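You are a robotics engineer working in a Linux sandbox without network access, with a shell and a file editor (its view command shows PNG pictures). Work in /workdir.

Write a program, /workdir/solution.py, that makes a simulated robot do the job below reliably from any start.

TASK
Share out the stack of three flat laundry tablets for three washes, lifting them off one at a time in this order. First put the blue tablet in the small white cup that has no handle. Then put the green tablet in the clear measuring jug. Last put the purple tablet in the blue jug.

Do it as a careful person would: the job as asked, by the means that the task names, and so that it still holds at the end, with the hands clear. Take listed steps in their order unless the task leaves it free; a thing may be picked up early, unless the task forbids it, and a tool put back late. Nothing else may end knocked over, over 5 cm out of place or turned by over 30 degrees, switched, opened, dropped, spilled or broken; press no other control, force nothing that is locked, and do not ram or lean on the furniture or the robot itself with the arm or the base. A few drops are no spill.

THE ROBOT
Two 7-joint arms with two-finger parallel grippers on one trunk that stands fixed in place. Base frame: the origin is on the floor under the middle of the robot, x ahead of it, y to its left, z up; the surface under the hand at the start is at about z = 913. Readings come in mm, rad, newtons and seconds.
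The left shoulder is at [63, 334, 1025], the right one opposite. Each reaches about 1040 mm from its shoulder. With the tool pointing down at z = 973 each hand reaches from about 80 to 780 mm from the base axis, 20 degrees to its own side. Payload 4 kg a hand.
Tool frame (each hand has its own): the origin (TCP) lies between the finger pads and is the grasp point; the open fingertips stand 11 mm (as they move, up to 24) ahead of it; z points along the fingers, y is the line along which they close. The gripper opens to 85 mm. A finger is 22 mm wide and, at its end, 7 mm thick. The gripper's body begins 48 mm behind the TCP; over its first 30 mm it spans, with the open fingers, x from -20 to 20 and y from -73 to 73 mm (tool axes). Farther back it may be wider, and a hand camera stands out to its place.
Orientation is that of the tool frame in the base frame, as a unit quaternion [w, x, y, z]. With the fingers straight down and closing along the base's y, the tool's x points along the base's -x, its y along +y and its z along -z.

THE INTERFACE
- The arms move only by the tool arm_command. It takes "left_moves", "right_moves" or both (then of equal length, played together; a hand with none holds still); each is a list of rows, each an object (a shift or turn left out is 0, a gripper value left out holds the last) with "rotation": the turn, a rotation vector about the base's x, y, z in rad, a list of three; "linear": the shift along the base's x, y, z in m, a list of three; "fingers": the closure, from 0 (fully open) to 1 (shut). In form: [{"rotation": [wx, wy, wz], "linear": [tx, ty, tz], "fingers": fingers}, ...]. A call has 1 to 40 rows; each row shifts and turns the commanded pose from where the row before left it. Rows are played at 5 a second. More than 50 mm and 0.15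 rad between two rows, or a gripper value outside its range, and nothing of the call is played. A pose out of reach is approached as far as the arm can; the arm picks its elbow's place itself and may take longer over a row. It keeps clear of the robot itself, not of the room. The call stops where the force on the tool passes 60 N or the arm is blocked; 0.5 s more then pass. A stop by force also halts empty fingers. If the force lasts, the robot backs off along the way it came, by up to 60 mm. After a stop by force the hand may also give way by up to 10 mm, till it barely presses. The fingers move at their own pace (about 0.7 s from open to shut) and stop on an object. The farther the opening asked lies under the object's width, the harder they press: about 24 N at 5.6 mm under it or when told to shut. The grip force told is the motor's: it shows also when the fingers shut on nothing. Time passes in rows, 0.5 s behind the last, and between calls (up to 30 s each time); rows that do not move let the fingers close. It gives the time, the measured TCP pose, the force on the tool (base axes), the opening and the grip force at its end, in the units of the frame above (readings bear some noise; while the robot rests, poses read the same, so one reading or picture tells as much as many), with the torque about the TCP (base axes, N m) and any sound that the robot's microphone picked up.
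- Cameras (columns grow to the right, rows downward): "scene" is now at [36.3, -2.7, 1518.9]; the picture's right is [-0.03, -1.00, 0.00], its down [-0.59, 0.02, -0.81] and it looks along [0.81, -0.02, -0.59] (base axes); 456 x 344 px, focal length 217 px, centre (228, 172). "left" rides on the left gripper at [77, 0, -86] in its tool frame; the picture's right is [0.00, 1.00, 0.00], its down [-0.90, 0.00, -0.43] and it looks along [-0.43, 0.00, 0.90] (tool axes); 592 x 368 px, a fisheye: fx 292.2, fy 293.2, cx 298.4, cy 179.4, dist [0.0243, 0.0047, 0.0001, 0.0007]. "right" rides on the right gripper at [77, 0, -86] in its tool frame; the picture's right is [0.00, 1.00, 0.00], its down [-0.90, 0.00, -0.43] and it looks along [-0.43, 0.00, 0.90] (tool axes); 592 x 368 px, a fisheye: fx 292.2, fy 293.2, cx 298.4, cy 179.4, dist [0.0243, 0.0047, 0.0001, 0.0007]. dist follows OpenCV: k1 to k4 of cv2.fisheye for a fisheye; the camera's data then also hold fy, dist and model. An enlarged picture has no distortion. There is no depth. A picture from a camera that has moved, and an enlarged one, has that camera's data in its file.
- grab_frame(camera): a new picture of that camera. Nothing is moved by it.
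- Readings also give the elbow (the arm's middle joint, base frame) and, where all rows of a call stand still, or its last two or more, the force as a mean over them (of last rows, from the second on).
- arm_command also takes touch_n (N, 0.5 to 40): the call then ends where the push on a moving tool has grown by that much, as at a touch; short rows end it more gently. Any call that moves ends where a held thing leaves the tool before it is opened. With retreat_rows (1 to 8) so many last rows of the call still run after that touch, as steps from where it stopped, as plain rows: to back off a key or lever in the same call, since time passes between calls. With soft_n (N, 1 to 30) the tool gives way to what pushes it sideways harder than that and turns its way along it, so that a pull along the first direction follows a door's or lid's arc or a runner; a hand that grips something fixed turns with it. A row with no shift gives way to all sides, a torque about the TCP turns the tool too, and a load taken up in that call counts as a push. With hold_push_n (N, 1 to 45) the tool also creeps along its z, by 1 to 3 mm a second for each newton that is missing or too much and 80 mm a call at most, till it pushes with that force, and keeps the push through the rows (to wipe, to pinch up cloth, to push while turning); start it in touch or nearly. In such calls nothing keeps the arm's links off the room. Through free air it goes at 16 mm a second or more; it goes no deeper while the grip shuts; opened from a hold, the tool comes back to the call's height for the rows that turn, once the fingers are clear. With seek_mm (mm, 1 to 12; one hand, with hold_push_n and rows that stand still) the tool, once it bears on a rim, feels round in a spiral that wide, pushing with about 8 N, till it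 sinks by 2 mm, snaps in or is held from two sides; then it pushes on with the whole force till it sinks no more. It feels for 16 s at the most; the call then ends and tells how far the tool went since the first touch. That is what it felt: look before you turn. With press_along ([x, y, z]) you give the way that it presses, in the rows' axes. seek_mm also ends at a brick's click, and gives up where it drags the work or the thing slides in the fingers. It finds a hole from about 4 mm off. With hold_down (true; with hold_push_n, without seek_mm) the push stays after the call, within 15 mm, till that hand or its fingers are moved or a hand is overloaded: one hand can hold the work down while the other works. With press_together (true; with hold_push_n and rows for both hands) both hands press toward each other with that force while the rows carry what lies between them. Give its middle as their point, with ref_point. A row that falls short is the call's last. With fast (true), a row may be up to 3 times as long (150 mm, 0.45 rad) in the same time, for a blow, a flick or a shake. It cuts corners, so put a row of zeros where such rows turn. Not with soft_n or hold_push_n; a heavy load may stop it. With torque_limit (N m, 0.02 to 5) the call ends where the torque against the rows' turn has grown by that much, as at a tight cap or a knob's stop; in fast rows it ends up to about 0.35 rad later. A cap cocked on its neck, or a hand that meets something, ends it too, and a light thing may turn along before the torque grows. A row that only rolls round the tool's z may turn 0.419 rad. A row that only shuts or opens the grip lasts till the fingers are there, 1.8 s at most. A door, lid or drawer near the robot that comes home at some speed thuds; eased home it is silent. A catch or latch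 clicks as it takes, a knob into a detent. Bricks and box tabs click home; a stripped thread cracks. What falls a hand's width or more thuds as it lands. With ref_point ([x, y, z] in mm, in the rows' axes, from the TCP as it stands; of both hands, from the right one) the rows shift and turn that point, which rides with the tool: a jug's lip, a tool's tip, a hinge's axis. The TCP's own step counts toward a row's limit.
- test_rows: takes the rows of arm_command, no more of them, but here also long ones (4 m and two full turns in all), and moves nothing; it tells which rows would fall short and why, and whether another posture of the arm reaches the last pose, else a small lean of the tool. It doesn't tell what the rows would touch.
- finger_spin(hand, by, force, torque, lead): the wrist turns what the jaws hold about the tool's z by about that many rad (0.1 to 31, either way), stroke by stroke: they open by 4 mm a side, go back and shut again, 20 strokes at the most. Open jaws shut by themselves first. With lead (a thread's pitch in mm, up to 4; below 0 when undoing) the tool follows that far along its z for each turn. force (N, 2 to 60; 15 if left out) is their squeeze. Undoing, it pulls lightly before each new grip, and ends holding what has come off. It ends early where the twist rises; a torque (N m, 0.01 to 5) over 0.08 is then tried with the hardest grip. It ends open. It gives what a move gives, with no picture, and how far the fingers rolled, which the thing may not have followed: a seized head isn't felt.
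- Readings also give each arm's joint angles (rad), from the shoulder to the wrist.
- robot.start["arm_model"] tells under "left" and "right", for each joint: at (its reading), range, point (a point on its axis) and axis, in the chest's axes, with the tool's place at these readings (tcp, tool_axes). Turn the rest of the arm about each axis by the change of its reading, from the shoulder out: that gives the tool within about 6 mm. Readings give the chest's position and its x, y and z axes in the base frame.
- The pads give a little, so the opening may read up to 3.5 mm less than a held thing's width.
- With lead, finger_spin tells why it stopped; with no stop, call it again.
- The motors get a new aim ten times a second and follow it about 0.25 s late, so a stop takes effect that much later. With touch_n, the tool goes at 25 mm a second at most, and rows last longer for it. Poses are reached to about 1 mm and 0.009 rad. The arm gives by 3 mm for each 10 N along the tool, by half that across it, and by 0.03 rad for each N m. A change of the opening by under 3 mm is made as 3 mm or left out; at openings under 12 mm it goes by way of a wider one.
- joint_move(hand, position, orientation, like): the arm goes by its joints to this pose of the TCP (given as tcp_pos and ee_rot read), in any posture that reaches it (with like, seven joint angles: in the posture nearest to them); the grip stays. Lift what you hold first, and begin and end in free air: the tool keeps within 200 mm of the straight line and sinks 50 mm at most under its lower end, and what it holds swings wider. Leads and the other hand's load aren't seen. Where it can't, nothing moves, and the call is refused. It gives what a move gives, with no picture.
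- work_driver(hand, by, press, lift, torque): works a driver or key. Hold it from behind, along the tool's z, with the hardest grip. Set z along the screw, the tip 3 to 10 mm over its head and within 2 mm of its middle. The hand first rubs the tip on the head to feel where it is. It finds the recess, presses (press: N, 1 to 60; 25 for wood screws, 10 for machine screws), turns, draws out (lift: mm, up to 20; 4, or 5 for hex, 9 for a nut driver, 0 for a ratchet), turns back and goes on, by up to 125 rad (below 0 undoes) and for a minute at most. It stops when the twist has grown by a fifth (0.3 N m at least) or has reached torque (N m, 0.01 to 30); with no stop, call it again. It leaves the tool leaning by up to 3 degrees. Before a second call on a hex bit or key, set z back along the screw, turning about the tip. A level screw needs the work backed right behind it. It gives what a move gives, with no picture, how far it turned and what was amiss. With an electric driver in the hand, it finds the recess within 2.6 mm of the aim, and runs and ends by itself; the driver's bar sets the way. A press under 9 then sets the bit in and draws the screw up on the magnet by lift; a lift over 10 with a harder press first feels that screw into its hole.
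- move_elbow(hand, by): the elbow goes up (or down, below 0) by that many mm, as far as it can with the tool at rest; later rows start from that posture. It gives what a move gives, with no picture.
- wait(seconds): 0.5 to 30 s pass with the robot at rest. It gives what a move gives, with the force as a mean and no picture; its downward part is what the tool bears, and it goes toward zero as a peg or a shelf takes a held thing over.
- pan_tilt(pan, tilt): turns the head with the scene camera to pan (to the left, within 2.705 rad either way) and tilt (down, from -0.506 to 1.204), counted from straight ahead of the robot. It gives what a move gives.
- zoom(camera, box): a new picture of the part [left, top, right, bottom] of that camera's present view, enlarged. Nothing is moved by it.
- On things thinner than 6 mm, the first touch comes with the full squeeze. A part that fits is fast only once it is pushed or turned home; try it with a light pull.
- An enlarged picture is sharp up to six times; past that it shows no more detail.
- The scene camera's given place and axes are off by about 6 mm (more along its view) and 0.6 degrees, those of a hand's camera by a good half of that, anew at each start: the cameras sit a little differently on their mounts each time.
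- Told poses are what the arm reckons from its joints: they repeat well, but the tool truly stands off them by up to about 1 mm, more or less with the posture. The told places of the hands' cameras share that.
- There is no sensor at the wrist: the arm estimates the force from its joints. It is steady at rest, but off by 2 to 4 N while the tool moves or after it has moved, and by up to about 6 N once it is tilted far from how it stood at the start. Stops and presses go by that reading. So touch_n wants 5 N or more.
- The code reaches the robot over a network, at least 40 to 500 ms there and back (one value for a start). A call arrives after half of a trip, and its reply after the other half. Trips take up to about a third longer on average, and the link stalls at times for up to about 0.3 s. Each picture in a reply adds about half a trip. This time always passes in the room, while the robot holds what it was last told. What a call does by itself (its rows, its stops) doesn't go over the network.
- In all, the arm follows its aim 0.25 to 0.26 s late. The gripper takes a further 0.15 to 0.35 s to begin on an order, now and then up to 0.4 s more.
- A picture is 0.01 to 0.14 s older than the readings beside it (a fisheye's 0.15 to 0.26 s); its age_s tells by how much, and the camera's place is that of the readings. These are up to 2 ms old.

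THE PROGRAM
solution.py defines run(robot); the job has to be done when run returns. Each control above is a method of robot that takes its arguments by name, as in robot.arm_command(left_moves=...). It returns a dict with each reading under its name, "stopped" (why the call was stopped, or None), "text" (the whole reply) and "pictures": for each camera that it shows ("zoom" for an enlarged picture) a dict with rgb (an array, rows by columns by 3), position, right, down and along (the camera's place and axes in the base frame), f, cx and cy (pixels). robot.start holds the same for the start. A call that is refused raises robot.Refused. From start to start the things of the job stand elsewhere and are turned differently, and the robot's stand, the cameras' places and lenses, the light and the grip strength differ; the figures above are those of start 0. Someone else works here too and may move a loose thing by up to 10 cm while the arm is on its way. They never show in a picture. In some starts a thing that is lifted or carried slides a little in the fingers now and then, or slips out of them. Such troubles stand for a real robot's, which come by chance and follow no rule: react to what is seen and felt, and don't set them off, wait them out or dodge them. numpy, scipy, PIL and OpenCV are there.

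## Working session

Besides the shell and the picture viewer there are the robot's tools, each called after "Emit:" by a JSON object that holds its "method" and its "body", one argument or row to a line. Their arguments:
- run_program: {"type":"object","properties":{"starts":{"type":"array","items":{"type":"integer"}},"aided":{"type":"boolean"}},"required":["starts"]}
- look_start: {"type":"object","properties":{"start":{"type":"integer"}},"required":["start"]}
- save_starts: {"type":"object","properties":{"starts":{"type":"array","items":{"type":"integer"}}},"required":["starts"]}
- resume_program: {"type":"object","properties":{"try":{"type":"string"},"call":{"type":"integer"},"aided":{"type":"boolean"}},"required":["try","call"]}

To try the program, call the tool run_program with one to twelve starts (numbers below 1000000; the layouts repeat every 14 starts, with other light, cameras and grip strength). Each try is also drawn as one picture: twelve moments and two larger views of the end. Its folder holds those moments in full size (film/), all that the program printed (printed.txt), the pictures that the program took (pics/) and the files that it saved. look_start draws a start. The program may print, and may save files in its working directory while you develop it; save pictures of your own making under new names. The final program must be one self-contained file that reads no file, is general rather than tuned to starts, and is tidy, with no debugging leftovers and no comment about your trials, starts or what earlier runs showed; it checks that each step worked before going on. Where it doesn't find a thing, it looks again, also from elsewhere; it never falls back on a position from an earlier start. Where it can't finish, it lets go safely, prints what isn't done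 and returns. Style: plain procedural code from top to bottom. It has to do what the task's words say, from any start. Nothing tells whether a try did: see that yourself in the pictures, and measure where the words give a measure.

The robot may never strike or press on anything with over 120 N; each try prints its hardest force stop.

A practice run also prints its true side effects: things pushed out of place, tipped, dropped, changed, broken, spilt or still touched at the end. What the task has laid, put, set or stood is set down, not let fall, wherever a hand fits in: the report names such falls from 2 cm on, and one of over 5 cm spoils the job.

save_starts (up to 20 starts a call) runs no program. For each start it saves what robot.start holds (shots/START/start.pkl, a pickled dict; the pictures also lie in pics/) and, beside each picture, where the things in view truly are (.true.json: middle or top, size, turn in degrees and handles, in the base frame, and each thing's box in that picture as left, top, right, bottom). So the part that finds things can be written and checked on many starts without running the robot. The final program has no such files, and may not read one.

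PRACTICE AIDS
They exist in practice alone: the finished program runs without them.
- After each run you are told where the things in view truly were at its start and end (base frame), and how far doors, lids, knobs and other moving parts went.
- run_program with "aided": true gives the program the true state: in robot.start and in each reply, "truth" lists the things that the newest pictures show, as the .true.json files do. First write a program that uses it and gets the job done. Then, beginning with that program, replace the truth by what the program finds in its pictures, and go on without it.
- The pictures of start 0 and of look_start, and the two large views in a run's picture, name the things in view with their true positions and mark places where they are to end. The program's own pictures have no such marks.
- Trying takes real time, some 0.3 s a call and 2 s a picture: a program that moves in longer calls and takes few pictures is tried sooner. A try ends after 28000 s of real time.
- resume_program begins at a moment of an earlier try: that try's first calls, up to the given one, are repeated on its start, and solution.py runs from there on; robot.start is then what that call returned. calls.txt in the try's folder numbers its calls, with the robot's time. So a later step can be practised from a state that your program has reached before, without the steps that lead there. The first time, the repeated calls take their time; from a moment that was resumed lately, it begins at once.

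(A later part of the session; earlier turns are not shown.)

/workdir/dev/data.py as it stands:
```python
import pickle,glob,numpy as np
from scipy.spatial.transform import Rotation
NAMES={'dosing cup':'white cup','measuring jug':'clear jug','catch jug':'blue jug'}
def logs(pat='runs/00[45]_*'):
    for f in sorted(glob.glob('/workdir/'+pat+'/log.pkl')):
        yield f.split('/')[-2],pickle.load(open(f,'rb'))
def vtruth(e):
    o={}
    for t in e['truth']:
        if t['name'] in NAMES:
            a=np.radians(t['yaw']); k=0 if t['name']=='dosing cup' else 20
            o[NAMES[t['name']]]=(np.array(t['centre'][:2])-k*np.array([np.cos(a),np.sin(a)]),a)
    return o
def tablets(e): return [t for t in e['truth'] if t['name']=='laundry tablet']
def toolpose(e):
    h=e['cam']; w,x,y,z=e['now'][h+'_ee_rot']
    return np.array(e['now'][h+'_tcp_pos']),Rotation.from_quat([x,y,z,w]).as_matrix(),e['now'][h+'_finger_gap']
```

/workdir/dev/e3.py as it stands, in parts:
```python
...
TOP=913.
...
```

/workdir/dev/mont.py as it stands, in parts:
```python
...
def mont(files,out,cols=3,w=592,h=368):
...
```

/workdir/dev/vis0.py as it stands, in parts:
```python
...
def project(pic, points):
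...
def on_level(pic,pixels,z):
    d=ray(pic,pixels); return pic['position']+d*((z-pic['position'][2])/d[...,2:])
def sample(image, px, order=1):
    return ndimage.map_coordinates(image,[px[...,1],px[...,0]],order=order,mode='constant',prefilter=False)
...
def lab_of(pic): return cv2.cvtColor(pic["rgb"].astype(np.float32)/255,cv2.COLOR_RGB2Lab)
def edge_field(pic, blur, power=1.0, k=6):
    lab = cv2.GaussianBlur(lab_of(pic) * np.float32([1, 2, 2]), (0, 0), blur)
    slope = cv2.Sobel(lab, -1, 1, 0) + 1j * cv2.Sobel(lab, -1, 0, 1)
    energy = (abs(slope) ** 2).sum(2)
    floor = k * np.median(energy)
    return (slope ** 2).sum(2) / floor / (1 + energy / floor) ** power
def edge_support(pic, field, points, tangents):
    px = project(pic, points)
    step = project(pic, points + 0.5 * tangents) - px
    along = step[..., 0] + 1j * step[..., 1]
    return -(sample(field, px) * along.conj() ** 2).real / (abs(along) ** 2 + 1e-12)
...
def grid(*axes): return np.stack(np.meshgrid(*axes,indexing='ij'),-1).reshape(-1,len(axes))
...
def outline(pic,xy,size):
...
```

```bash
cd /workdir; cat > /tmp/a.py <<'EOF'
import sys; sys.path.insert(0,'/workdir/dev')
from data import *; from vis0 import *; from mont import mont
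from scipy.ndimage import maximum_filter
np.set_printoptions(precision=1,suppress=True,linewidth=200)
SZ={'white cup':(37,33.5,118),'clear jug':(44,38,110),'blue jug':(49.3,42.5,120)}
for n,L in logs():
    tiles=[e for e in L if e['tag']=='tile']; V=vtruth([e for e in L if e['tag']=='survey'][0])
    xs,ys=np.arange(300,920,5.),np.arange(-560,480,5.); G=grid(xs,ys)
    line=n
    for kind in SZ:
        S=np.zeros(len(G)); 
        for e in tiles:
            P=e['pic']; f=edge_field(P,1.2)
            px=project(P,np.c_[G,0*G[:,0]+970]); ok=(px>10).all(1)&(px<np.array(P['rgb'].shape[1::-1])-10).all(1)
            S[ok]=np.maximum(S[ok],edge_support(P,f,*outline(P,G[ok],SZ[kind])).mean(1))
        d=np.linalg.norm(G-V[kind][0],axis=1); k=np.argmax(S*(d<25))
        oth=np.ones(len(G),bool)
        for v in V.values(): oth&=np.linalg.norm(G-v[0],axis=1)>60
        cross=max(S[np.linalg.norm(G-v[0],axis=1)<=60].max() for kk,v in V.items() if kk!=kind)
        P=tiles[int(G[k,1]<0)]['pic']; lab=lab_of(P); pts=np.array([np.append(G[k],TOP+z) for z in range(10,60,5)]); px=project(P,pts)
        col=np.median([sample(lab[...,c],px) for c in range(3)],1)
        line+=' | %.2f x%.2f bg%.2f %s %s'%(S[k],cross,S[oth].max(),(G[k]-V[kind][0]).round().astype(int),col.round().astype(int))
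    print(line,np.median(lab_of(tiles[1]['pic'])[170:].reshape(-1,3),0).round())
EOF
time python3 /tmp/a.py
```

```text
004_start0 | 0.62 x0.54 bg0.32 [ -5 -13] [71 -2 -1] | 0.52 x0.57 bg0.36 [-4 -9] [72 -4 -2] | 0.76 x0.40 bg0.39 [-3 -7] [ 57  -2 -21] [68.  1. 10.]
004_start10 | 0.72 x0.45 bg0.29 [-10  -8] [76  0  7] | 0.60 x0.51 bg0.33 [-9  1] [65 -2  8] | 0.85 x0.43 bg0.37 [-1 -3] [ 51  -2 -10] [56.  5. 19.]
004_start11 | 0.54 x0.46 bg0.40 [5 4] [68  0 -4] | 0.53 x0.53 bg0.35 [4 7] [74  0 -4] | 0.77 x0.25 bg0.38 [4 4] [ 55   0 -21] [57.  5. 10.]
004_start12 | 0.58 x0.41 bg0.25 [2 5] [71  3  5] | 0.43 x0.45 bg0.32 [3 6] [68  1  5] | 0.84 x0.31 bg0.26 [4 7] [ 57  -1 -14] [64.  7. 15.]
005_start1 | 0.71 x0.55 bg0.37 [-11   1] [80  2  2] | 0.51 x0.65 bg0.37 [-17   1] [69  0  1] | 0.77 x0.24 bg0.32 [-13  10] [ 55   0 -18] [65.  6. 12.]
005_start13 | 0.75 x0.55 bg0.30 [7 1] [79  0  2] | 0.58 x0.57 bg0.32 [7 3] [69 -1  1] | 0.80 x0.33 bg0.30 [6 8] [ 59  -2 -16] [68.  4. 13.]
005_start2 | 0.82 x0.50 bg0.28 [1 5] [79  2  2] | 0.63 x0.58 bg0.34 [3 1] [64  0  2] | 0.84 x0.31 bg0.31 [ 8 12] [ 57   0 -16] [67.  6. 14.]
005_start3 | 0.64 x0.53 bg0.37 [10 -2] [63  0  3] | 0.64 x0.57 bg0.33 [11 -8] [63 -2  1] | 0.81 x0.32 bg0.33 [10 -7] [ 48   0 -17] [60.  3. 13.]
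005_start4 | 0.75 x0.42 bg0.31 [12  0] [75  1  4] | 0.56 x0.52 bg0.32 [ 8 -6] [61  0  3] | 0.84 x0.40 bg0.32 [ 11 -10] [ 58   0 -16] [59.  6. 15.]
005_start5 | 0.61 x0.43 bg0.31 [ 3 -2] [81  0  3] | 0.56 x0.44 bg0.30 [  0 -11] [71 -2  3] | 0.82 x0.30 bg0.31 [ -3 -12] [ 57  -1 -15] [68.  4. 14.]
005_start6 | 0.75 x0.57 bg0.30 [-1 -3] [87  1  1] | 0.76 x0.56 bg0.35 [-1  0] [78  0  1] | 0.83 x0.30 bg0.33 [-7  3] [ 63   0 -18] [70.  5. 13.]
005_start7 | 0.63 x0.51 bg0.35 [9 2] [79  0  2] | 0.67 x0.55 bg0.33 [4 1] [66  0  3] | 0.82 x0.30 bg0.32 [-1  6] [ 55  -1 -15] [65.  4. 15.]
005_start8 | 0.76 x0.47 bg0.33 [8 0] [81  0 -3] | 0.53 x0.48 bg0.37 [13 -3] [69 -1 -3] | 0.82 x0.38 bg0.32 [11  1] [ 54   0 -19] [53.  4.  9.]
005_start9 | 0.67 x0.59 bg0.31 [-14  -5] [68 -1  0] | 0.65 x0.54 bg0.32 [-8 -3] [64 -3 -1] | 0.89 x0.32 bg0.36 [-6 -3] [ 53  -2 -19] [62.  2. 12.]
real	0m15.321s
user	0m13.963s
sys	0m1.614s
```

```bash
cd /workdir; cat > /tmp/a.py <<'EOF'
import sys; sys.path.insert(0,'/workdir/dev')
from data import *; from vis0 import *; from mont import mont
np.set_printoptions(precision=0,suppress=True,linewidth=200)
cal=pickle.load(open('/tmp/cal.pkl','rb'))
st={}
for n,L in logs():
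    for e in L:
        tag=e['tag'][:-1]
        if tag in('hover','low','around','held','over','near') or e['tag']=='tile':
            P=dict(e['pic']); k=0
            if e['cam']!='scene':
                p,R,g=toolpose(e); P['position']=p+R@([77,0,-86.5]+cal[n,e['cam']]); k=int(e['tag'][-1])
            ts=[t for t in tablets(e) if t['centre'][2]>925 or (t['centre'][2]<920)]
            if not ts: continue
            t=max(ts,key=lambda t:t['centre'][2]); 
            if k==2 and t['centre'][2]>920 and t['centre'][2]<945 and tag!='held': continue
            px=project(P,np.array(t['centre'])+[0,0,5.5]).round().astype(int)
            lab=lab_of(P)
            if e['cam']=='scene':
                if not(15<px[0]<440): continue
                w=lab[px[1]-10:px[1]+10,px[0]-10:px[0]+10].reshape(-1,3); c=np.median(w[np.argsort(w[:,2])[:30]],0)
            else:
                if not(5<px[0]<585 and 5<px[1]<360): continue
                c=np.median(lab[px[1]-3:px[1]+4,px[0]-3:px[0]+4].reshape(-1,3),0)
            m=np.median(lab.reshape(-1,3),0)
            st.setdefault((k,tag),[]).append([c[0],np.hypot(c[1],c[2]),np.degrees(np.arctan2(c[2],c[1]))%360,m[1],m[2]])
for k in sorted(st):
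    v=np.array(st[k]); print(k,len(v),'min',v.min(0),'med',np.median(v,0),'max',v.max(0))
EOF
time python3 /tmp/a.py
```

```text
(0, 'around') 14 min [ 21.  15. 273.   2.   7.] med [ 26.  21. 280.   4.  10.] max [ 39.  29. 282.   7.  14.]
(0, 'held') 14 min [ 14.  13. 273.   2.   7.] med [ 20.  18. 280.   3.   9.] max [ 24.  21. 282.   6.  14.]
(0, 'hover') 14 min [ 38.  20. 264.   2.   8.] med [ 67.  27. 271.   4.  10.] max [ 72.  32. 273.   6.  15.]
(0, 'low') 14 min [ 22.  18. 273.   3.   8.] med [ 31.  24. 279.   3.   9.] max [ 39.  27. 283.   7.  15.]
(0, 'near') 14 min [ 15.  15. 274.   1.   2.] med [ 22.  18. 280.   2.   6.] max [ 29.  23. 282.   6.  12.]
(0, 'over') 14 min [ 16.  16. 274.   1.   2.] med [ 22.  18. 280.   2.   6.] max [ 30.  23. 282.   6.  12.]
(0, 'til') 27 min [ 54.  21. 267.   1.   4.] med [ 66.  28. 270.   4.  10.] max [ 73.  32. 275.   6.  17.]
(1, 'around') 13 min [ 27.  20. 135.   0.   8.] med [ 33.  23. 140.   4.  10.] max [ 46.  28. 144.   6.  14.]
(1, 'held') 14 min [ 19.  16. 135.   0.   7.] med [ 23.  19. 140.   4.  10.] max [ 30.  22. 144.   5.  13.]
(1, 'hover') 14 min [  9.   2. 135.   0.   7.] med [ 71.  30. 142.   3.  10.] max [ 74.  35. 293.   6.  14.]
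(1, 'low') 13 min [ 29.  22. 134.   0.   8.] med [ 37.  24. 140.   4.  10.] max [ 44.  28. 145.   6.  13.]
(1, 'near') 14 min [ 21.  16. 135.  -0.   4.] med [ 32.  21. 142.   3.   8.] max [ 37.  23. 147.   6.  13.]
(1, 'over') 14 min [ 22.  17. 135.  -0.   4.] med [ 28.  20. 142.   3.   8.] max [ 35.  24. 146.   5.  11.]
(2, 'around') 12 min [ 25.  18. 307.   0.   6.] med [ 31.  24. 314.   4.  10.] max [ 41.  29. 321.   5.  14.]
(2, 'held') 14 min [ 15.  16. 307.   0.   5.] med [ 20.  20. 313.   3.  10.] max [ 31.  26. 320.   5.  13.]
(2, 'hover') 16 min [ 52.  27. 305.   0.   6.] med [ 60.  30. 312.   3.  10.] max [ 72.  34. 321.   5.  13.]
(2, 'low') 14 min [27. 11. 65.  0.  6.] med [ 33.  25. 312.   4.  10.] max [ 51.  29. 322.   5.  13.]
(2, 'near') 13 min [ 18.  19. 307.   0.   2.] med [ 24.  23. 311.   2.   6.] max [ 34.  28. 318.   4.  10.]
(2, 'over') 13 min [ 20.  20. 306.   0.   2.] med [ 25.  23. 310.   3.   6.] max [ 39.  30. 319.   4.  10.]
real	0m2.811s
user	0m2.541s
sys	0m0.274s
```

```bash
cd /workdir; cat > /tmp/a.py <<'EOF'
import sys,json; sys.path.insert(0,'/workdir/dev')
from data import *; from vis0 import *; from mont import mont
np.set_printoptions(precision=0,suppress=True,linewidth=200)
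for n,L in logs():
    le=np.array([e['now']['left_elbow'] for e in L]); re=np.array([e['now']['right_elbow'] for e in L])
    print(n,'start',le[0],re[0],'left y max',le[:,1].max(),'right y min',re[:,1].min(),'x min',min(le[:,0].min(),re[:,0].min()),'z min',min(le[:,2].min(),re[:,2].min()), 'J7 max',max(max(abs(e['now'][h+'_joint angles'][6]) for h in('left','right')) for e in L))
L=dict(logs())['004_start10']; P=[e for e in L if e['tag']=='survey'][0]['pic']
print('wall corner',on_level(P,[122,134],TOP),'wall front',on_level(P,[50,243],TOP))
# height of the cold tap's cap: closest point of the ray through the blue cap to the tap's axis
cal=pickle.load(open('/tmp/cal.pkl','rb'))
for n,ax in(('004_start0',(774,290)),('005_start3',(774,340)),('005_start13',(774,290))):
    e=[e for e in dict(logs())[n] if e['tag']=='done0'][0]; P=dict(e['pic']); p,R,g=toolpose(e); P['position']=p+R@([77,0,-86.5]+cal[n,'left'])
    lab=lab_of(P); m=(lab[...,2]<-20); m[:,:330]=0; v,u=np.nonzero(m); d=ray(P,[u.mean(),v.mean()]); t=(np.array(ax)-P['position'][:2])@d[:2]/(d[:2]@d[:2]); X=P['position']+t*d
    print(n,X,'cap radius',np.sqrt(len(u)/np.pi)*np.linalg.norm(t*d)/292)
    e=[e for e in dict(logs())[n] if e['tag']=='in0'][0]; p,R,g=toolpose(e); print('   camera at release',p+R@[80,0,-98],'lowest corner',p+R@[88,14,-82])
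EOF
python3 /tmp/a.py
```

```text
004_start0 start [  64.  334. 1446.] [  98. -315. 1444.] left y max 387.0 right y min -366.0 x min -40.0 z min 1280.1 J7 max 2.985
004_start10 start [ 151.  268. 1431.] [  90. -393. 1440.] left y max 371.1 right y min -489.9 x min -37.9 z min 1254.9 J7 max 3.067
004_start11 start [  64.  334. 1446.] [  88. -321. 1445.] left y max 373.0 right y min -367.2 x min -38.1 z min 1310.0 J7 max 2.965
004_start12 start [ 119.  305. 1441.] [ 101. -312. 1443.] left y max 359.0 right y min -368.9 x min -38.0 z min 1284.1 J7 max 3.028
005_start1 start [  77.  326. 1445.] [ 110. -307. 1442.] left y max 371.0 right y min -367.1 x min -37.0 z min 1318.0 J7 max 2.979
005_start13 start [ 102.  313. 1443.] [  89. -319. 1444.] left y max 366.1 right y min -373.0 x min -35.9 z min 1265.1 J7 max 2.957
005_start2 start [ 104.  314. 1443.] [  76. -327. 1445.] left y max 360.0 right y min -369.8 x min -37.1 z min 1289.0 J7 max 3.007
005_start3 start [  52.  354. 1445.] [ 130. -288. 1438.] left y max 429.0 right y min -371.0 x min -38.0 z min 1281.8 J7 max 3.072
005_start4 start [ 104.  311. 1443.] [  83. -323. 1445.] left y max 366.9 right y min -371.1 x min -37.9 z min 1288.0 J7 max 2.957
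005_start5 start [ 132.  294. 1438.] [  72. -329. 1445.] left y max 360.9 right y min -371.1 x min -36.8 z min 1316.9 J7 max 2.983
005_start6 start [ 145.  269. 1432.] [  65. -375. 1443.] left y max 376.9 right y min -487.0 x min -39.1 z min 1332.1 J7 max 3.067
005_start7 start [ 120.  296. 1440.] [  80. -325. 1445.] left y max 372.9 right y min -366.8 x min -41.0 z min 1306.0 J7 max 2.969
005_start8 start [ 122.  295. 1440.] [ 119. -296. 1440.] left y max 373.0 right y min -373.8 x min -34.9 z min 1293.9 J7 max 2.983
005_start9 start [ 116.  301. 1441.] [  67. -332. 1446.] left y max 369.1 right y min -368.0 x min -40.1 z min 1302.3 J7 max 3.0
wall corner [849. 493. 913.] wall front [313. 518. 913.]
004_start0 [ 774.  290. 1059.] cap radius 6.593231565110299
   camera at release [ 730.  240. 1086.] lowest corner [ 729.  254. 1069.]
005_start3 [ 774.  340. 1060.] cap radius 6.354140027818838
   camera at release [ 718.  262. 1092.] lowest corner [ 716.  276. 1074.]
005_start13 [ 774.  289. 1059.] cap radius 5.843125972415559
   camera at release [ 549.  163. 1117.] lowest corner [ 546.  178. 1100.]
```

```bash
cd /workdir; ls; cat dev/e3.py
```

```text
dev
pics
runs
shots
solution.py
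start0
view
import numpy as np, pickle
from scipy.spatial.transform import Rotation
TOP=913.
SIDE={'left':1,'right':-1}
NOW={}; LOG=[]
VES={'dosing cup':(0,1031),'measuring jug':(20,1023),'catch jug':(20,1033)}
DEPTH={'dosing cup':14,'measuring jug':14,'catch jug':14}
def shoulder(h): return np.array([63,334*SIDE[h],1025.])
def frame(yaw,lean): return Rotation.from_euler('ZY',[yaw,-lean]).as_matrix()@np.diag([-1.,1,-1])
def tool(h):
    w,x,y,z=NOW[h+'_ee_rot']; return np.array(NOW[h+'_tcp_pos']),Rotation.from_quat([x,y,z,w]).as_matrix()
def bearing(h,p): d=np.array(p[:2])-shoulder(h)[:2]; return np.arctan2(d[1],d[0])
def rows_to(h,p,yaw,lean,step=40,gap=None,n=None):
    p0,R0=tool(h); y0=np.arctan2(-R0[0,1],R0[1,1]); y0=SIDE[h]*((SIDE[h]*y0+1.9)%(2*np.pi)-1.9)
    l0=np.arctan2(R0[:2,2]@[np.cos(y0),np.sin(y0)],-R0[2,2])
    n=n or int(np.ceil(max(np.linalg.norm(p-p0)/step,(abs(yaw-y0)+abs(lean-l0))/0.12,1)))
    rows=[]
    for k in range(1,n+1):
        R=frame(y0+(yaw-y0)*k/n,l0+(lean-l0)*k/n)
        rows.append({'linear':((p-p0)/n/1000).tolist(),'rotation':Rotation.from_matrix(R@R0.T).as_rotvec().tolist()}); R0=R
        if gap is not None: rows[-1]['fingers']=1-gap/85.3
    return rows
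def move(robot,h,p,yaw,lean,step=40,gap=None,**kw):
    p=np.array(p,float); r=robot.arm_command(**{h+'_moves':rows_to(h,p,yaw,lean,step,gap)},**kw); NOW.update(r)
    p1,R1=tool(h); e=np.linalg.norm(p1-p); a=np.linalg.norm(Rotation.from_matrix(frame(yaw,lean)@R1.T).as_rotvec())
    if r['stopped'] or e>2.5 or a>0.02: print('  MOVE',h,p.round(),p1,'%.3f'%a,r['stopped'],r[h+'_finger_gap'],r['clock'],[l for l in r['text'].split('\n') if 'sound' in l or 'heard' in l])
    return r
def grip(robot,h,gap):
    NOW.update(robot.arm_command(**{h+'_moves':[{'fingers':1-gap/85.3}]})); return NOW[h+'_finger_gap']
def snap(robot,cam,tag,box=None):
    r=robot.zoom(camera=cam,box=box) if box else robot.grab_frame(camera=cam)
    LOG.append(dict(tag=tag,cam=cam,pic=list(r['pictures'].values())[0],truth=r['truth'],now={k:v for k,v in NOW.items() if k not in('pictures','truth','text','arm_model')}))
    return r
def box_at(P,p,half):
    d=np.array(p)-P['position']; z=d@P['along']
    u=P['cx']+P['f']*(d@P['right'])/z; v=P['cy']+P['f']*(d@P['down'])/z; w=P['f']*half/z
    return [float(u-w*1.3256),float(v-w),float(u+w*1.3256),float(v+w)]
def rim(r,name,old=None):
    for t in r['truth']:
        if t['name']==name:
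            a=np.radians(t['yaw']); return np.append(np.array(t['centre'][:2])-VES[name][0]*np.array([np.cos(a),np.sin(a)]),VES[name][1])
    return old
def tablet(r,ves,near=None):
    ts=[t for t in r['truth'] if t['name']=='laundry tablet' and all(np.linalg.norm(np.array(t['centre'][:2])-v[:2])>36 for v in ves.values())]
    return ts
def brief(ts): return [(t['centre'],t['yaw'],t['tilt']) for t in ts]
def reach(h,p,yaw,lean): return np.linalg.norm(p-309.5*frame(yaw,lean)[:,2]-shoulder(h))
def least_lean(h,tipf,yaw,lo):
    for l in np.radians(np.arange(lo,50,2)):
        if reach(h,tipf(frame(yaw,l)[:,2]),yaw,l)<712: return l
    return l
def park(robot,h): move(robot,h,[250,320*SIDE[h],1250],0.3*SIDE[h],0,gap=30)
def job(robot):
    NOW.update(robot.start)
    for h in SIDE:
        LOG.append(dict(tag='start',cam=h,pic=robot.start['pictures'][h],truth=robot.start['truth'],now={k:v for k,v in NOW.items() if k not in('pictures','truth','text','arm_model')}))
    NOW.update(robot.arm_command(**{h+'_moves':rows_to(h,np.array([250,320*SIDE[h],1250.]),0.3*SIDE[h],0,gap=30,n=8) for h in SIDE}))
    NOW.update(robot.pan_tilt(pan=0.0,tilt=0.8))
    r=snap(robot,'scene','survey'); P=r['pictures']['scene']
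    ves={n:rim(r,n) for n in VES}
    for y in (210,-210): snap(robot,'scene','tile',box_at(P,[600,y,940],290))
    last=None
    for k,name in enumerate(VES):
        h='left' if ves[name][1]>-20 else 'right'
        if last and last!=h: park(robot,last)
        last=h; s=SIDE[h]
        if k==0: t=max(tablet(r,ves),key=lambda t:t['centre'][2]); home=np.array(t['centre'])
        c=home-[0,0,11*k]; yaw=0.
        for attempt in range(6):
            a=bearing(h,c); yaw=a+s*((s*(yaw-a)-0.1)%np.pi+0.1)
            p=c+[0,0,135]; l=least_lean(h,lambda z:p,yaw,0)
            if np.linalg.norm(tool(h)[0][:2]-c[:2])>30: move(robot,h,[p[0],p[1],max(p[2],1100)],yaw,least_lean(h,lambda z:np.array([p[0],p[1],1100]),yaw,0),gap=55)
            else: move(robot,h,p,yaw,l,gap=55)
            r=snap(robot,h,f'hover{k}')
            ts=tablet(r,ves)
            if not ts: ts=tablet(snap(robot,'scene',f'lost{k}'),ves)
            if not ts: print('no tablet'); return
            t=min(ts,key=lambda t:np.linalg.norm(np.array(t['centre'])-c)) if attempt==0 and False else None
            away=[t for t in ts if np.linalg.norm(np.array(t['centre'][:2])-home[:2])>12]
            t=max(away or ts,key=lambda t:t['centre'][2])
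            if np.linalg.norm(np.array(t['centre'])-c)>4: print('  tablet now',brief(ts))
            if t['tilt'] not in(0,180): print('  odd pose'); return
            d=np.linalg.norm(np.array(t['centre'])-c); c=np.array(t['centre']); y1=np.radians(t['yaw'])
            if d>10 or abs(np.sin(y1-yaw))>0.1: yaw=y1; continue
            move(robot,h,c+[0,0,50],yaw,0); r=snap(robot,h,f'low{k}')
            if attempt==0 and k!=1: snap(robot,h,f'lowzoom{k}',[170,130,430,292])
            if not any(np.linalg.norm(np.array(t['centre'])-c)<4 for t in tablet(r,ves)): print('  moved at low'); continue
            move(robot,h,c+[0,0,5.5-8+23.6],yaw,0,step=5,touch_n=8); r=snap(robot,h,f'around{k}')
            if not any(np.linalg.norm(np.array(t['centre'])-c)<4 for t in tablet(r,ves)): print('  moved at around'); continue
            g=grip(robot,h,25); print(k,h,g,NOW[h+'_gripper_force'],NOW['clock'],end='; ')
            if g<27: continue
            if move(robot,h,c+[0,0,50],yaw,0,step=10)['stopped']: snap(robot,h,f'slip{k}'); continue
            snap(robot,h,f'held{k}')
            p=np.array([c[0],c[1],1105.])
            if move(robot,h,p,yaw,least_lean(h,lambda z:p,yaw,0),step=30)['stopped']: snap(robot,h,f'slip{k}'); continue
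            ok=False
            for again in range(4):
                v=ves[name]; vy=bearing(h,v)+s*0.17; l=least_lean(h,lambda z:v-(80+23.6)*z,vy,12); z=frame(vy,l)[:,2]
                if move(robot,h,v-(80+23.6)*z,vy,l,step=30)['stopped']: break
                r=snap(robot,h,f'over{k}'); ves[name]=rim(r,name,v)
                if np.linalg.norm(ves[name]-v)>3: print('  vessel moved at over',v,ves[name]); continue
                if move(robot,h,v-(22+23.6)*z,vy,l,step=15)['stopped']: break
                r=snap(robot,h,f'near{k}'); ves[name]=rim(r,name,v)
                d=[((np.array(t['centre'])-(v-24.5*z))@frame(vy,l)).round().tolist()+[t['tilt']-round(np.degrees(l))] for t in r['truth'] if t['name']=='laundry tablet' and t['centre'][2]>1000]
                if not d or np.abs(d[0]).max()>2: print('   held off',d)
                if np.linalg.norm(ves[name]-v)>3: print('  vessel moved at near',v,ves[name]); continue
                if move(robot,h,v+(DEPTH[name]/np.cos(l)-23.6)*z,vy,l,step=5,touch_n=8)['stopped']: break
                r=snap(robot,h,f'in{k}'); ves[name]=rim(r,name,v)
                if np.linalg.norm(ves[name]-v)>3: print('  vessel moved at in',v,ves[name]); move(robot,h,v-(80+23.6)*z,vy,l); continue
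                ok=True; break
            if not ok:
                snap(robot,h,f'slip{k}'); park(robot,h); r=snap(robot,'scene',f'lost{k}',box_at(P,[600,0,940],400)); ts=tablet(r,ves); print('  after slip',brief(ts))
                away=[t for t in ts if np.linalg.norm(np.array(t['centre'][:2])-home[:2])>12]
                if away: c=np.array(away[0]['centre']); yaw=np.radians(away[0]['yaw'])
                if c[2]<900: return
                if len(ts)<3-k: print('in a vessel?'); break
                continue
            grip(robot,h,34.5)
            move(robot,h,v-(30+23.6)*z,vy,l,step=15)
            p=v+[0,0,110]; l2=least_lean(h,lambda z:p,vy,0)
            if l2>l: p=v-(80+23.6)*z; l2=l
            move(robot,h,p,vy,l2)
            r=snap(robot,h,f'done{k}')
            break
    park(robot,last); snap(robot,'scene','end',box_at(P,[600,0,940],400))
def run(robot):
    try: job(robot)
    finally: pickle.dump(LOG,open('log.pkl','wb'))
```

```bash
cd /workdir; cat dev/vis0.py; cat dev/data.py; cat dev/mont.py; ls dev runs view; nproc; free -g
```

```text
import cv2, numpy as np
from scipy import ndimage
from scipy.optimize import minimize
from scipy.spatial.transform import Rotation
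TOP=913.
def project(pic, points):
    d = np.asarray(points, float) - pic["position"]
    x, y, z = d @ pic["right"], d @ pic["down"], d @ pic["along"]
    if "dist" in pic:
        r = np.hypot(x, y) + 1e-9
        angle = np.arctan2(r, z)
        scale = angle * np.polyval([*pic["dist"][::-1], 1], angle ** 2) / r
    else:
        scale = 1 / np.maximum(z, 1)
    return np.stack([pic["cx"] + pic["f"] * x * scale, pic["cy"] + pic.get("fy", pic["f"]) * y * scale], -1) - 0.5
def ray(pic, pixels):
    p = np.asarray(pixels, float) + 0.5
    x, y = (p[..., 0] - pic["cx"]) / pic["f"], (p[..., 1] - pic["cy"]) / pic.get("fy", pic["f"])
    if "dist" in pic:
        r = angle = np.hypot(x, y) + 1e-9
        for _ in range(5):
            angle = r / np.polyval([*pic["dist"][::-1], 1], angle ** 2)
        x, y = x * np.tan(angle) / r, y * np.tan(angle) / r
    return x[..., None] * pic["right"] + y[..., None] * pic["down"] + pic["along"]
def on_level(pic,pixels,z):
    d=ray(pic,pixels); return pic['position']+d*((z-pic['position'][2])/d[...,2:])
def sample(image, px, order=1):
    return ndimage.map_coordinates(image,[px[...,1],px[...,0]],order=order,mode='constant',prefilter=False)
def tip_z(gap): return np.sqrt(57.5**2-(gap/2-5.7)**2)-33.2
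def lab_of(pic): return cv2.cvtColor(pic["rgb"].astype(np.float32)/255,cv2.COLOR_RGB2Lab)
def edge_field(pic, blur, power=1.0, k=6):
    lab = cv2.GaussianBlur(lab_of(pic) * np.float32([1, 2, 2]), (0, 0), blur)
    slope = cv2.Sobel(lab, -1, 1, 0) + 1j * cv2.Sobel(lab, -1, 0, 1)
    energy = (abs(slope) ** 2).sum(2)
    floor = k * np.median(energy)
    return (slope ** 2).sum(2) / floor / (1 + energy / floor) ** power
def edge_support(pic, field, points, tangents):
    px = project(pic, points)
    step = project(pic, points + 0.5 * tangents) - px
    along = step[..., 0] + 1j * step[..., 1]
    return -(sample(field, px) * along.conj() ** 2).real / (abs(along) ** 2 + 1e-12)
def segments(ends, n):
    ends=np.array(ends,float); t=np.linspace(0,1,n)[:,None,None]
    pts=ends[:,0]+t*(ends[:,1]-ends[:,0]); tan=np.broadcast_to(ends[:,1]-ends[:,0],pts.shape)
    tan=tan/np.linalg.norm(tan,axis=-1,keepdims=True)
    return pts.reshape(-1,3),tan.reshape(-1,3)
def grid(*axes): return np.stack(np.meshgrid(*axes,indexing='ij'),-1).reshape(-1,len(axes))
def climb(score,start,step,rounds=5):
    best=np.array(start,float); offs=grid(*[[0,-1,1]]*len(best)); step=np.array(step,float)
    for _ in range(60):
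        s=score(best+offs*step); k=np.argmax(s); best=best+offs[k]*step
        if k==0:
            rounds-=1; step=step/2
            if not rounds: break
    return best,s[k]
def finger_edges(gap):
    t=tip_z(gap); h=gap/2
    e=np.array([[[-8,h,t],[7,h,t]],[[-11,h,t-4],[-11,h,t-20]],[[-11,h,t-20],[-11,h,t-35]],[[10.6,h+1,t-1.5],[10.6,h+6,t-1.5]],[[11,h+1.3,t-4],[11,h+1.3,t-35]]])
    return segments(np.concatenate([e,e*[1,-1,1]]),8)
def mount_error(pic,p,R,gap):
    pts,tan=finger_edges(gap); pts,tan=p+pts@R.T,tan@R.T
    def score(f): return lambda o: edge_support(pic,f,pts-(o@R.T)[:,None],tan).mean(1)
    g=grid(np.arange(-10,10.1,1),np.arange(-10,10.1,1),np.arange(-10,10.1,2))
    k=pic['f']/292
    best=g[np.argmax(score(edge_field(pic,1.2*k,.75))(g))]
    return climb(score(edge_field(pic,0.8*k,.6)),best,1)
def outline(pic,xy,size):
    rim,foot,height=size
    xy=np.atleast_2d(xy); d=pic['position'][:2]-xy
    wide=foot+(rim-foot)*(pic['position'][2]-TOP)/height
    half=np.arccos(np.clip(wide/np.linalg.norm(d,axis=1),0,1))[:,None]
    up=np.linspace(0.08,0.92,8)
    angle=np.arctan2(d[:,1],d[:,0])[:,None]+np.hstack([np.zeros_like(half)+np.linspace(0,2*np.pi,32,endpoint=False),half*np.linspace(-.9,.9,10),half*np.repeat([1,-1],8)])
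    level=np.concatenate([np.ones(32),np.zeros(10),up,up])
    c,s=np.cos(angle),np.sin(angle); r=foot+(rim-foot)*level
    pts=np.stack([xy[:,:1]+r*c,xy[:,1:]+r*s,0*c+TOP+height*level],-1)
    tan=np.stack([-s,c,0*c],-1); k=(rim-foot)/height
    tan[:,42:]=np.stack([k*c,k*s,0*c+1],-1)[:,42:]
    return pts,tan
import pickle,glob,numpy as np
from scipy.spatial.transform import Rotation
NAMES={'dosing cup':'white cup','measuring jug':'clear jug','catch jug':'blue jug'}
def logs(pat='runs/00[45]_*'):
    for f in sorted(glob.glob('/workdir/'+pat+'/log.pkl')):
        yield f.split('/')[-2],pickle.load(open(f,'rb'))
def vtruth(e):
    o={}
    for t in e['truth']:
        if t['name'] in NAMES:
            a=np.radians(t['yaw']); k=0 if t['name']=='dosing cup' else 20
            o[NAMES[t['name']]]=(np.array(t['centre'][:2])-k*np.array([np.cos(a),np.sin(a)]),a)
    return o
def tablets(e): return [t for t in e['truth'] if t['name']=='laundry tablet']
def toolpose(e):
    h=e['cam']; w,x,y,z=e['now'][h+'_ee_rot']
    return np.array(e['now'][h+'_tcp_pos']),Rotation.from_quat([x,y,z,w]).as_matrix(),e['now'][h+'_finger_gap']
import sys,cv2,numpy as np,os
def mont(files,out,cols=3,w=592,h=368):
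    ims=[]
    for f in files:
        im=cv2.imread(f) if isinstance(f,str) else f
        s=min(w/im.shape[1],h/im.shape[0]); im=cv2.resize(im,None,fx=s,fy=s,interpolation=cv2.INTER_AREA if s<1 else cv2.INTER_CUBIC)
        c=np.zeros((h,w,3),np.uint8); c[:min(h,im.shape[0]),:min(w,im.shape[1])]=im[:h,:w]
        if isinstance(f,str): cv2.putText(c,os.path.basename(f)[:-4],(4,16),0,0.5,(0,0,255),1)
        ims.append(c)
    while len(ims)%cols: ims.append(np.zeros_like(ims[0]))
    cv2.imwrite(out,np.vstack([np.hstack(ims[i:i+cols]) for i in range(0,len(ims),cols)]))
if __name__=='__main__':
    mont(sys.argv[3:],sys.argv[1],int(sys.argv[2]))
dev:
base.py
data.py
e1.py
e2.py
e3.py
mont.py
vis0.py

runs:
002_start8
003_start12
004_start0
004_start10
004_start11
004_start12
005_start1
005_start13
005_start2
005_start3
005_start4
005_start5
005_start6
005_start7
005_start8
005_start9

view:
a.png
sc0.png
sc1.png
sc2.png
sc3.png
2
               total        used        free      shared  buff/cache   available
Mem:               3           0           3           0           0           3
Swap:              0           0           0
```

```bash
cd /workdir; cat > /tmp/a.py <<'E'
import sys; sys.path.insert(0,'dev')
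from data import *; from mont import mont; import cv2
for n,L in logs('runs/005_start2'):
    print([(e['tag'],e['cam']) for e in L])
    sel=[e for e in L if e['tag'] in('survey','tile','hover0','low0','around0','held0','over0','near0','in0','done0','over1')]
    mont([e['pic']['rgb'][...,::-1].copy() for e in sel[:12]],'view/a.png',3)
    print(L[2]['truth'])
    print({k:v for k,v in L[5]['pic'].items() if k!='rgb'})
E
python3 /tmp/a.py
```

```text
[('start', 'left'), ('start', 'right'), ('survey', 'scene'), ('tile', 'scene'), ('tile', 'scene'), ('hover0', 'left'), ('low0', 'left'), ('lowzoom0', 'left'), ('around0', 'left'), ('held0', 'left'), ('over0', 'left'), ('near0', 'left'), ('in0', 'left'), ('done0', 'left'), ('hover1', 'left'), ('low1', 'left'), ('around1', 'left'), ('held1', 'left'), ('over1', 'left'), ('near1', 'left'), ('in1', 'left'), ('done1', 'left'), ('hover2', 'right'), ('low2', 'right'), ('lowzoom2', 'right'), ('hover2', 'right'), ('hover2', 'right'), ('low2', 'right'), ('around2', 'right'), ('held2', 'right'), ('over2', 'right'), ('near2', 'right'), ('in2', 'right'), ('done2', 'right'), ('end', 'scene')]
[{'name': 'laundry tablet', 'centre': [480.0, 20.0, 940.0], 'size': [40.0, 30.0, 11.0], 'yaw': 180.0, 'tilt': 0, 'foot_top_z': [935.0, 946.0]}, {'name': 'dosing cup', 'centre': [779.0, 35.0, 972.0], 'size': [76.0, 74.0, 118.0], 'yaw': 80.0, 'tilt': 0, 'foot_top_z': [913.0, 1031.0]}, {'name': 'laundry tablet', 'centre': [480.0, 20.0, 929.0], 'size': [40.0, 30.0, 11.0], 'yaw': 180.0, 'tilt': 0, 'foot_top_z': [924.0, 935.0]}, {'name': 'measuring jug', 'centre': [552.0, 156.0, 968.0], 'size': [130.0, 88.0, 110.0], 'yaw': 175.0, 'tilt': 0, 'foot_top_z': [913.0, 1023.0], 'handles': [[495.0, 161.0, 977.0]]}, {'name': 'laundry tablet', 'centre': [480.0, 20.0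, 918.0], 'size': [40.0, 30.0, 11.0], 'yaw': 180.0, 'tilt': 0, 'foot_top_z': [913.0, 924.0]}, {'name': 'catch jug', 'centre': [568.0, -319.0, 973.0], 'size': [140.0, 98.0, 120.0], 'yaw': 39.0, 'tilt': 0, 'foot_top_z': [913.0, 1033.0], 'handles': [[617.0, -280.0, 983.0]]}]
{'position': array([ 402.6,   21.4, 1187. ]), 'right': array([ 0.0031,  1.    , -0.003 ]), 'down': array([ 0.9008, -0.0014,  0.4342]), 'along': array([ 0.4342, -0.004 , -0.9008]), 'f': 292.2, 'cx': 298.4, 'cy': 179.4, 'fy': 293.2, 'dist': array([0.0243, 0.0047, 0.0001, 0.0007]), 'model': 'fisheye', 'age_s': 0.247}
```

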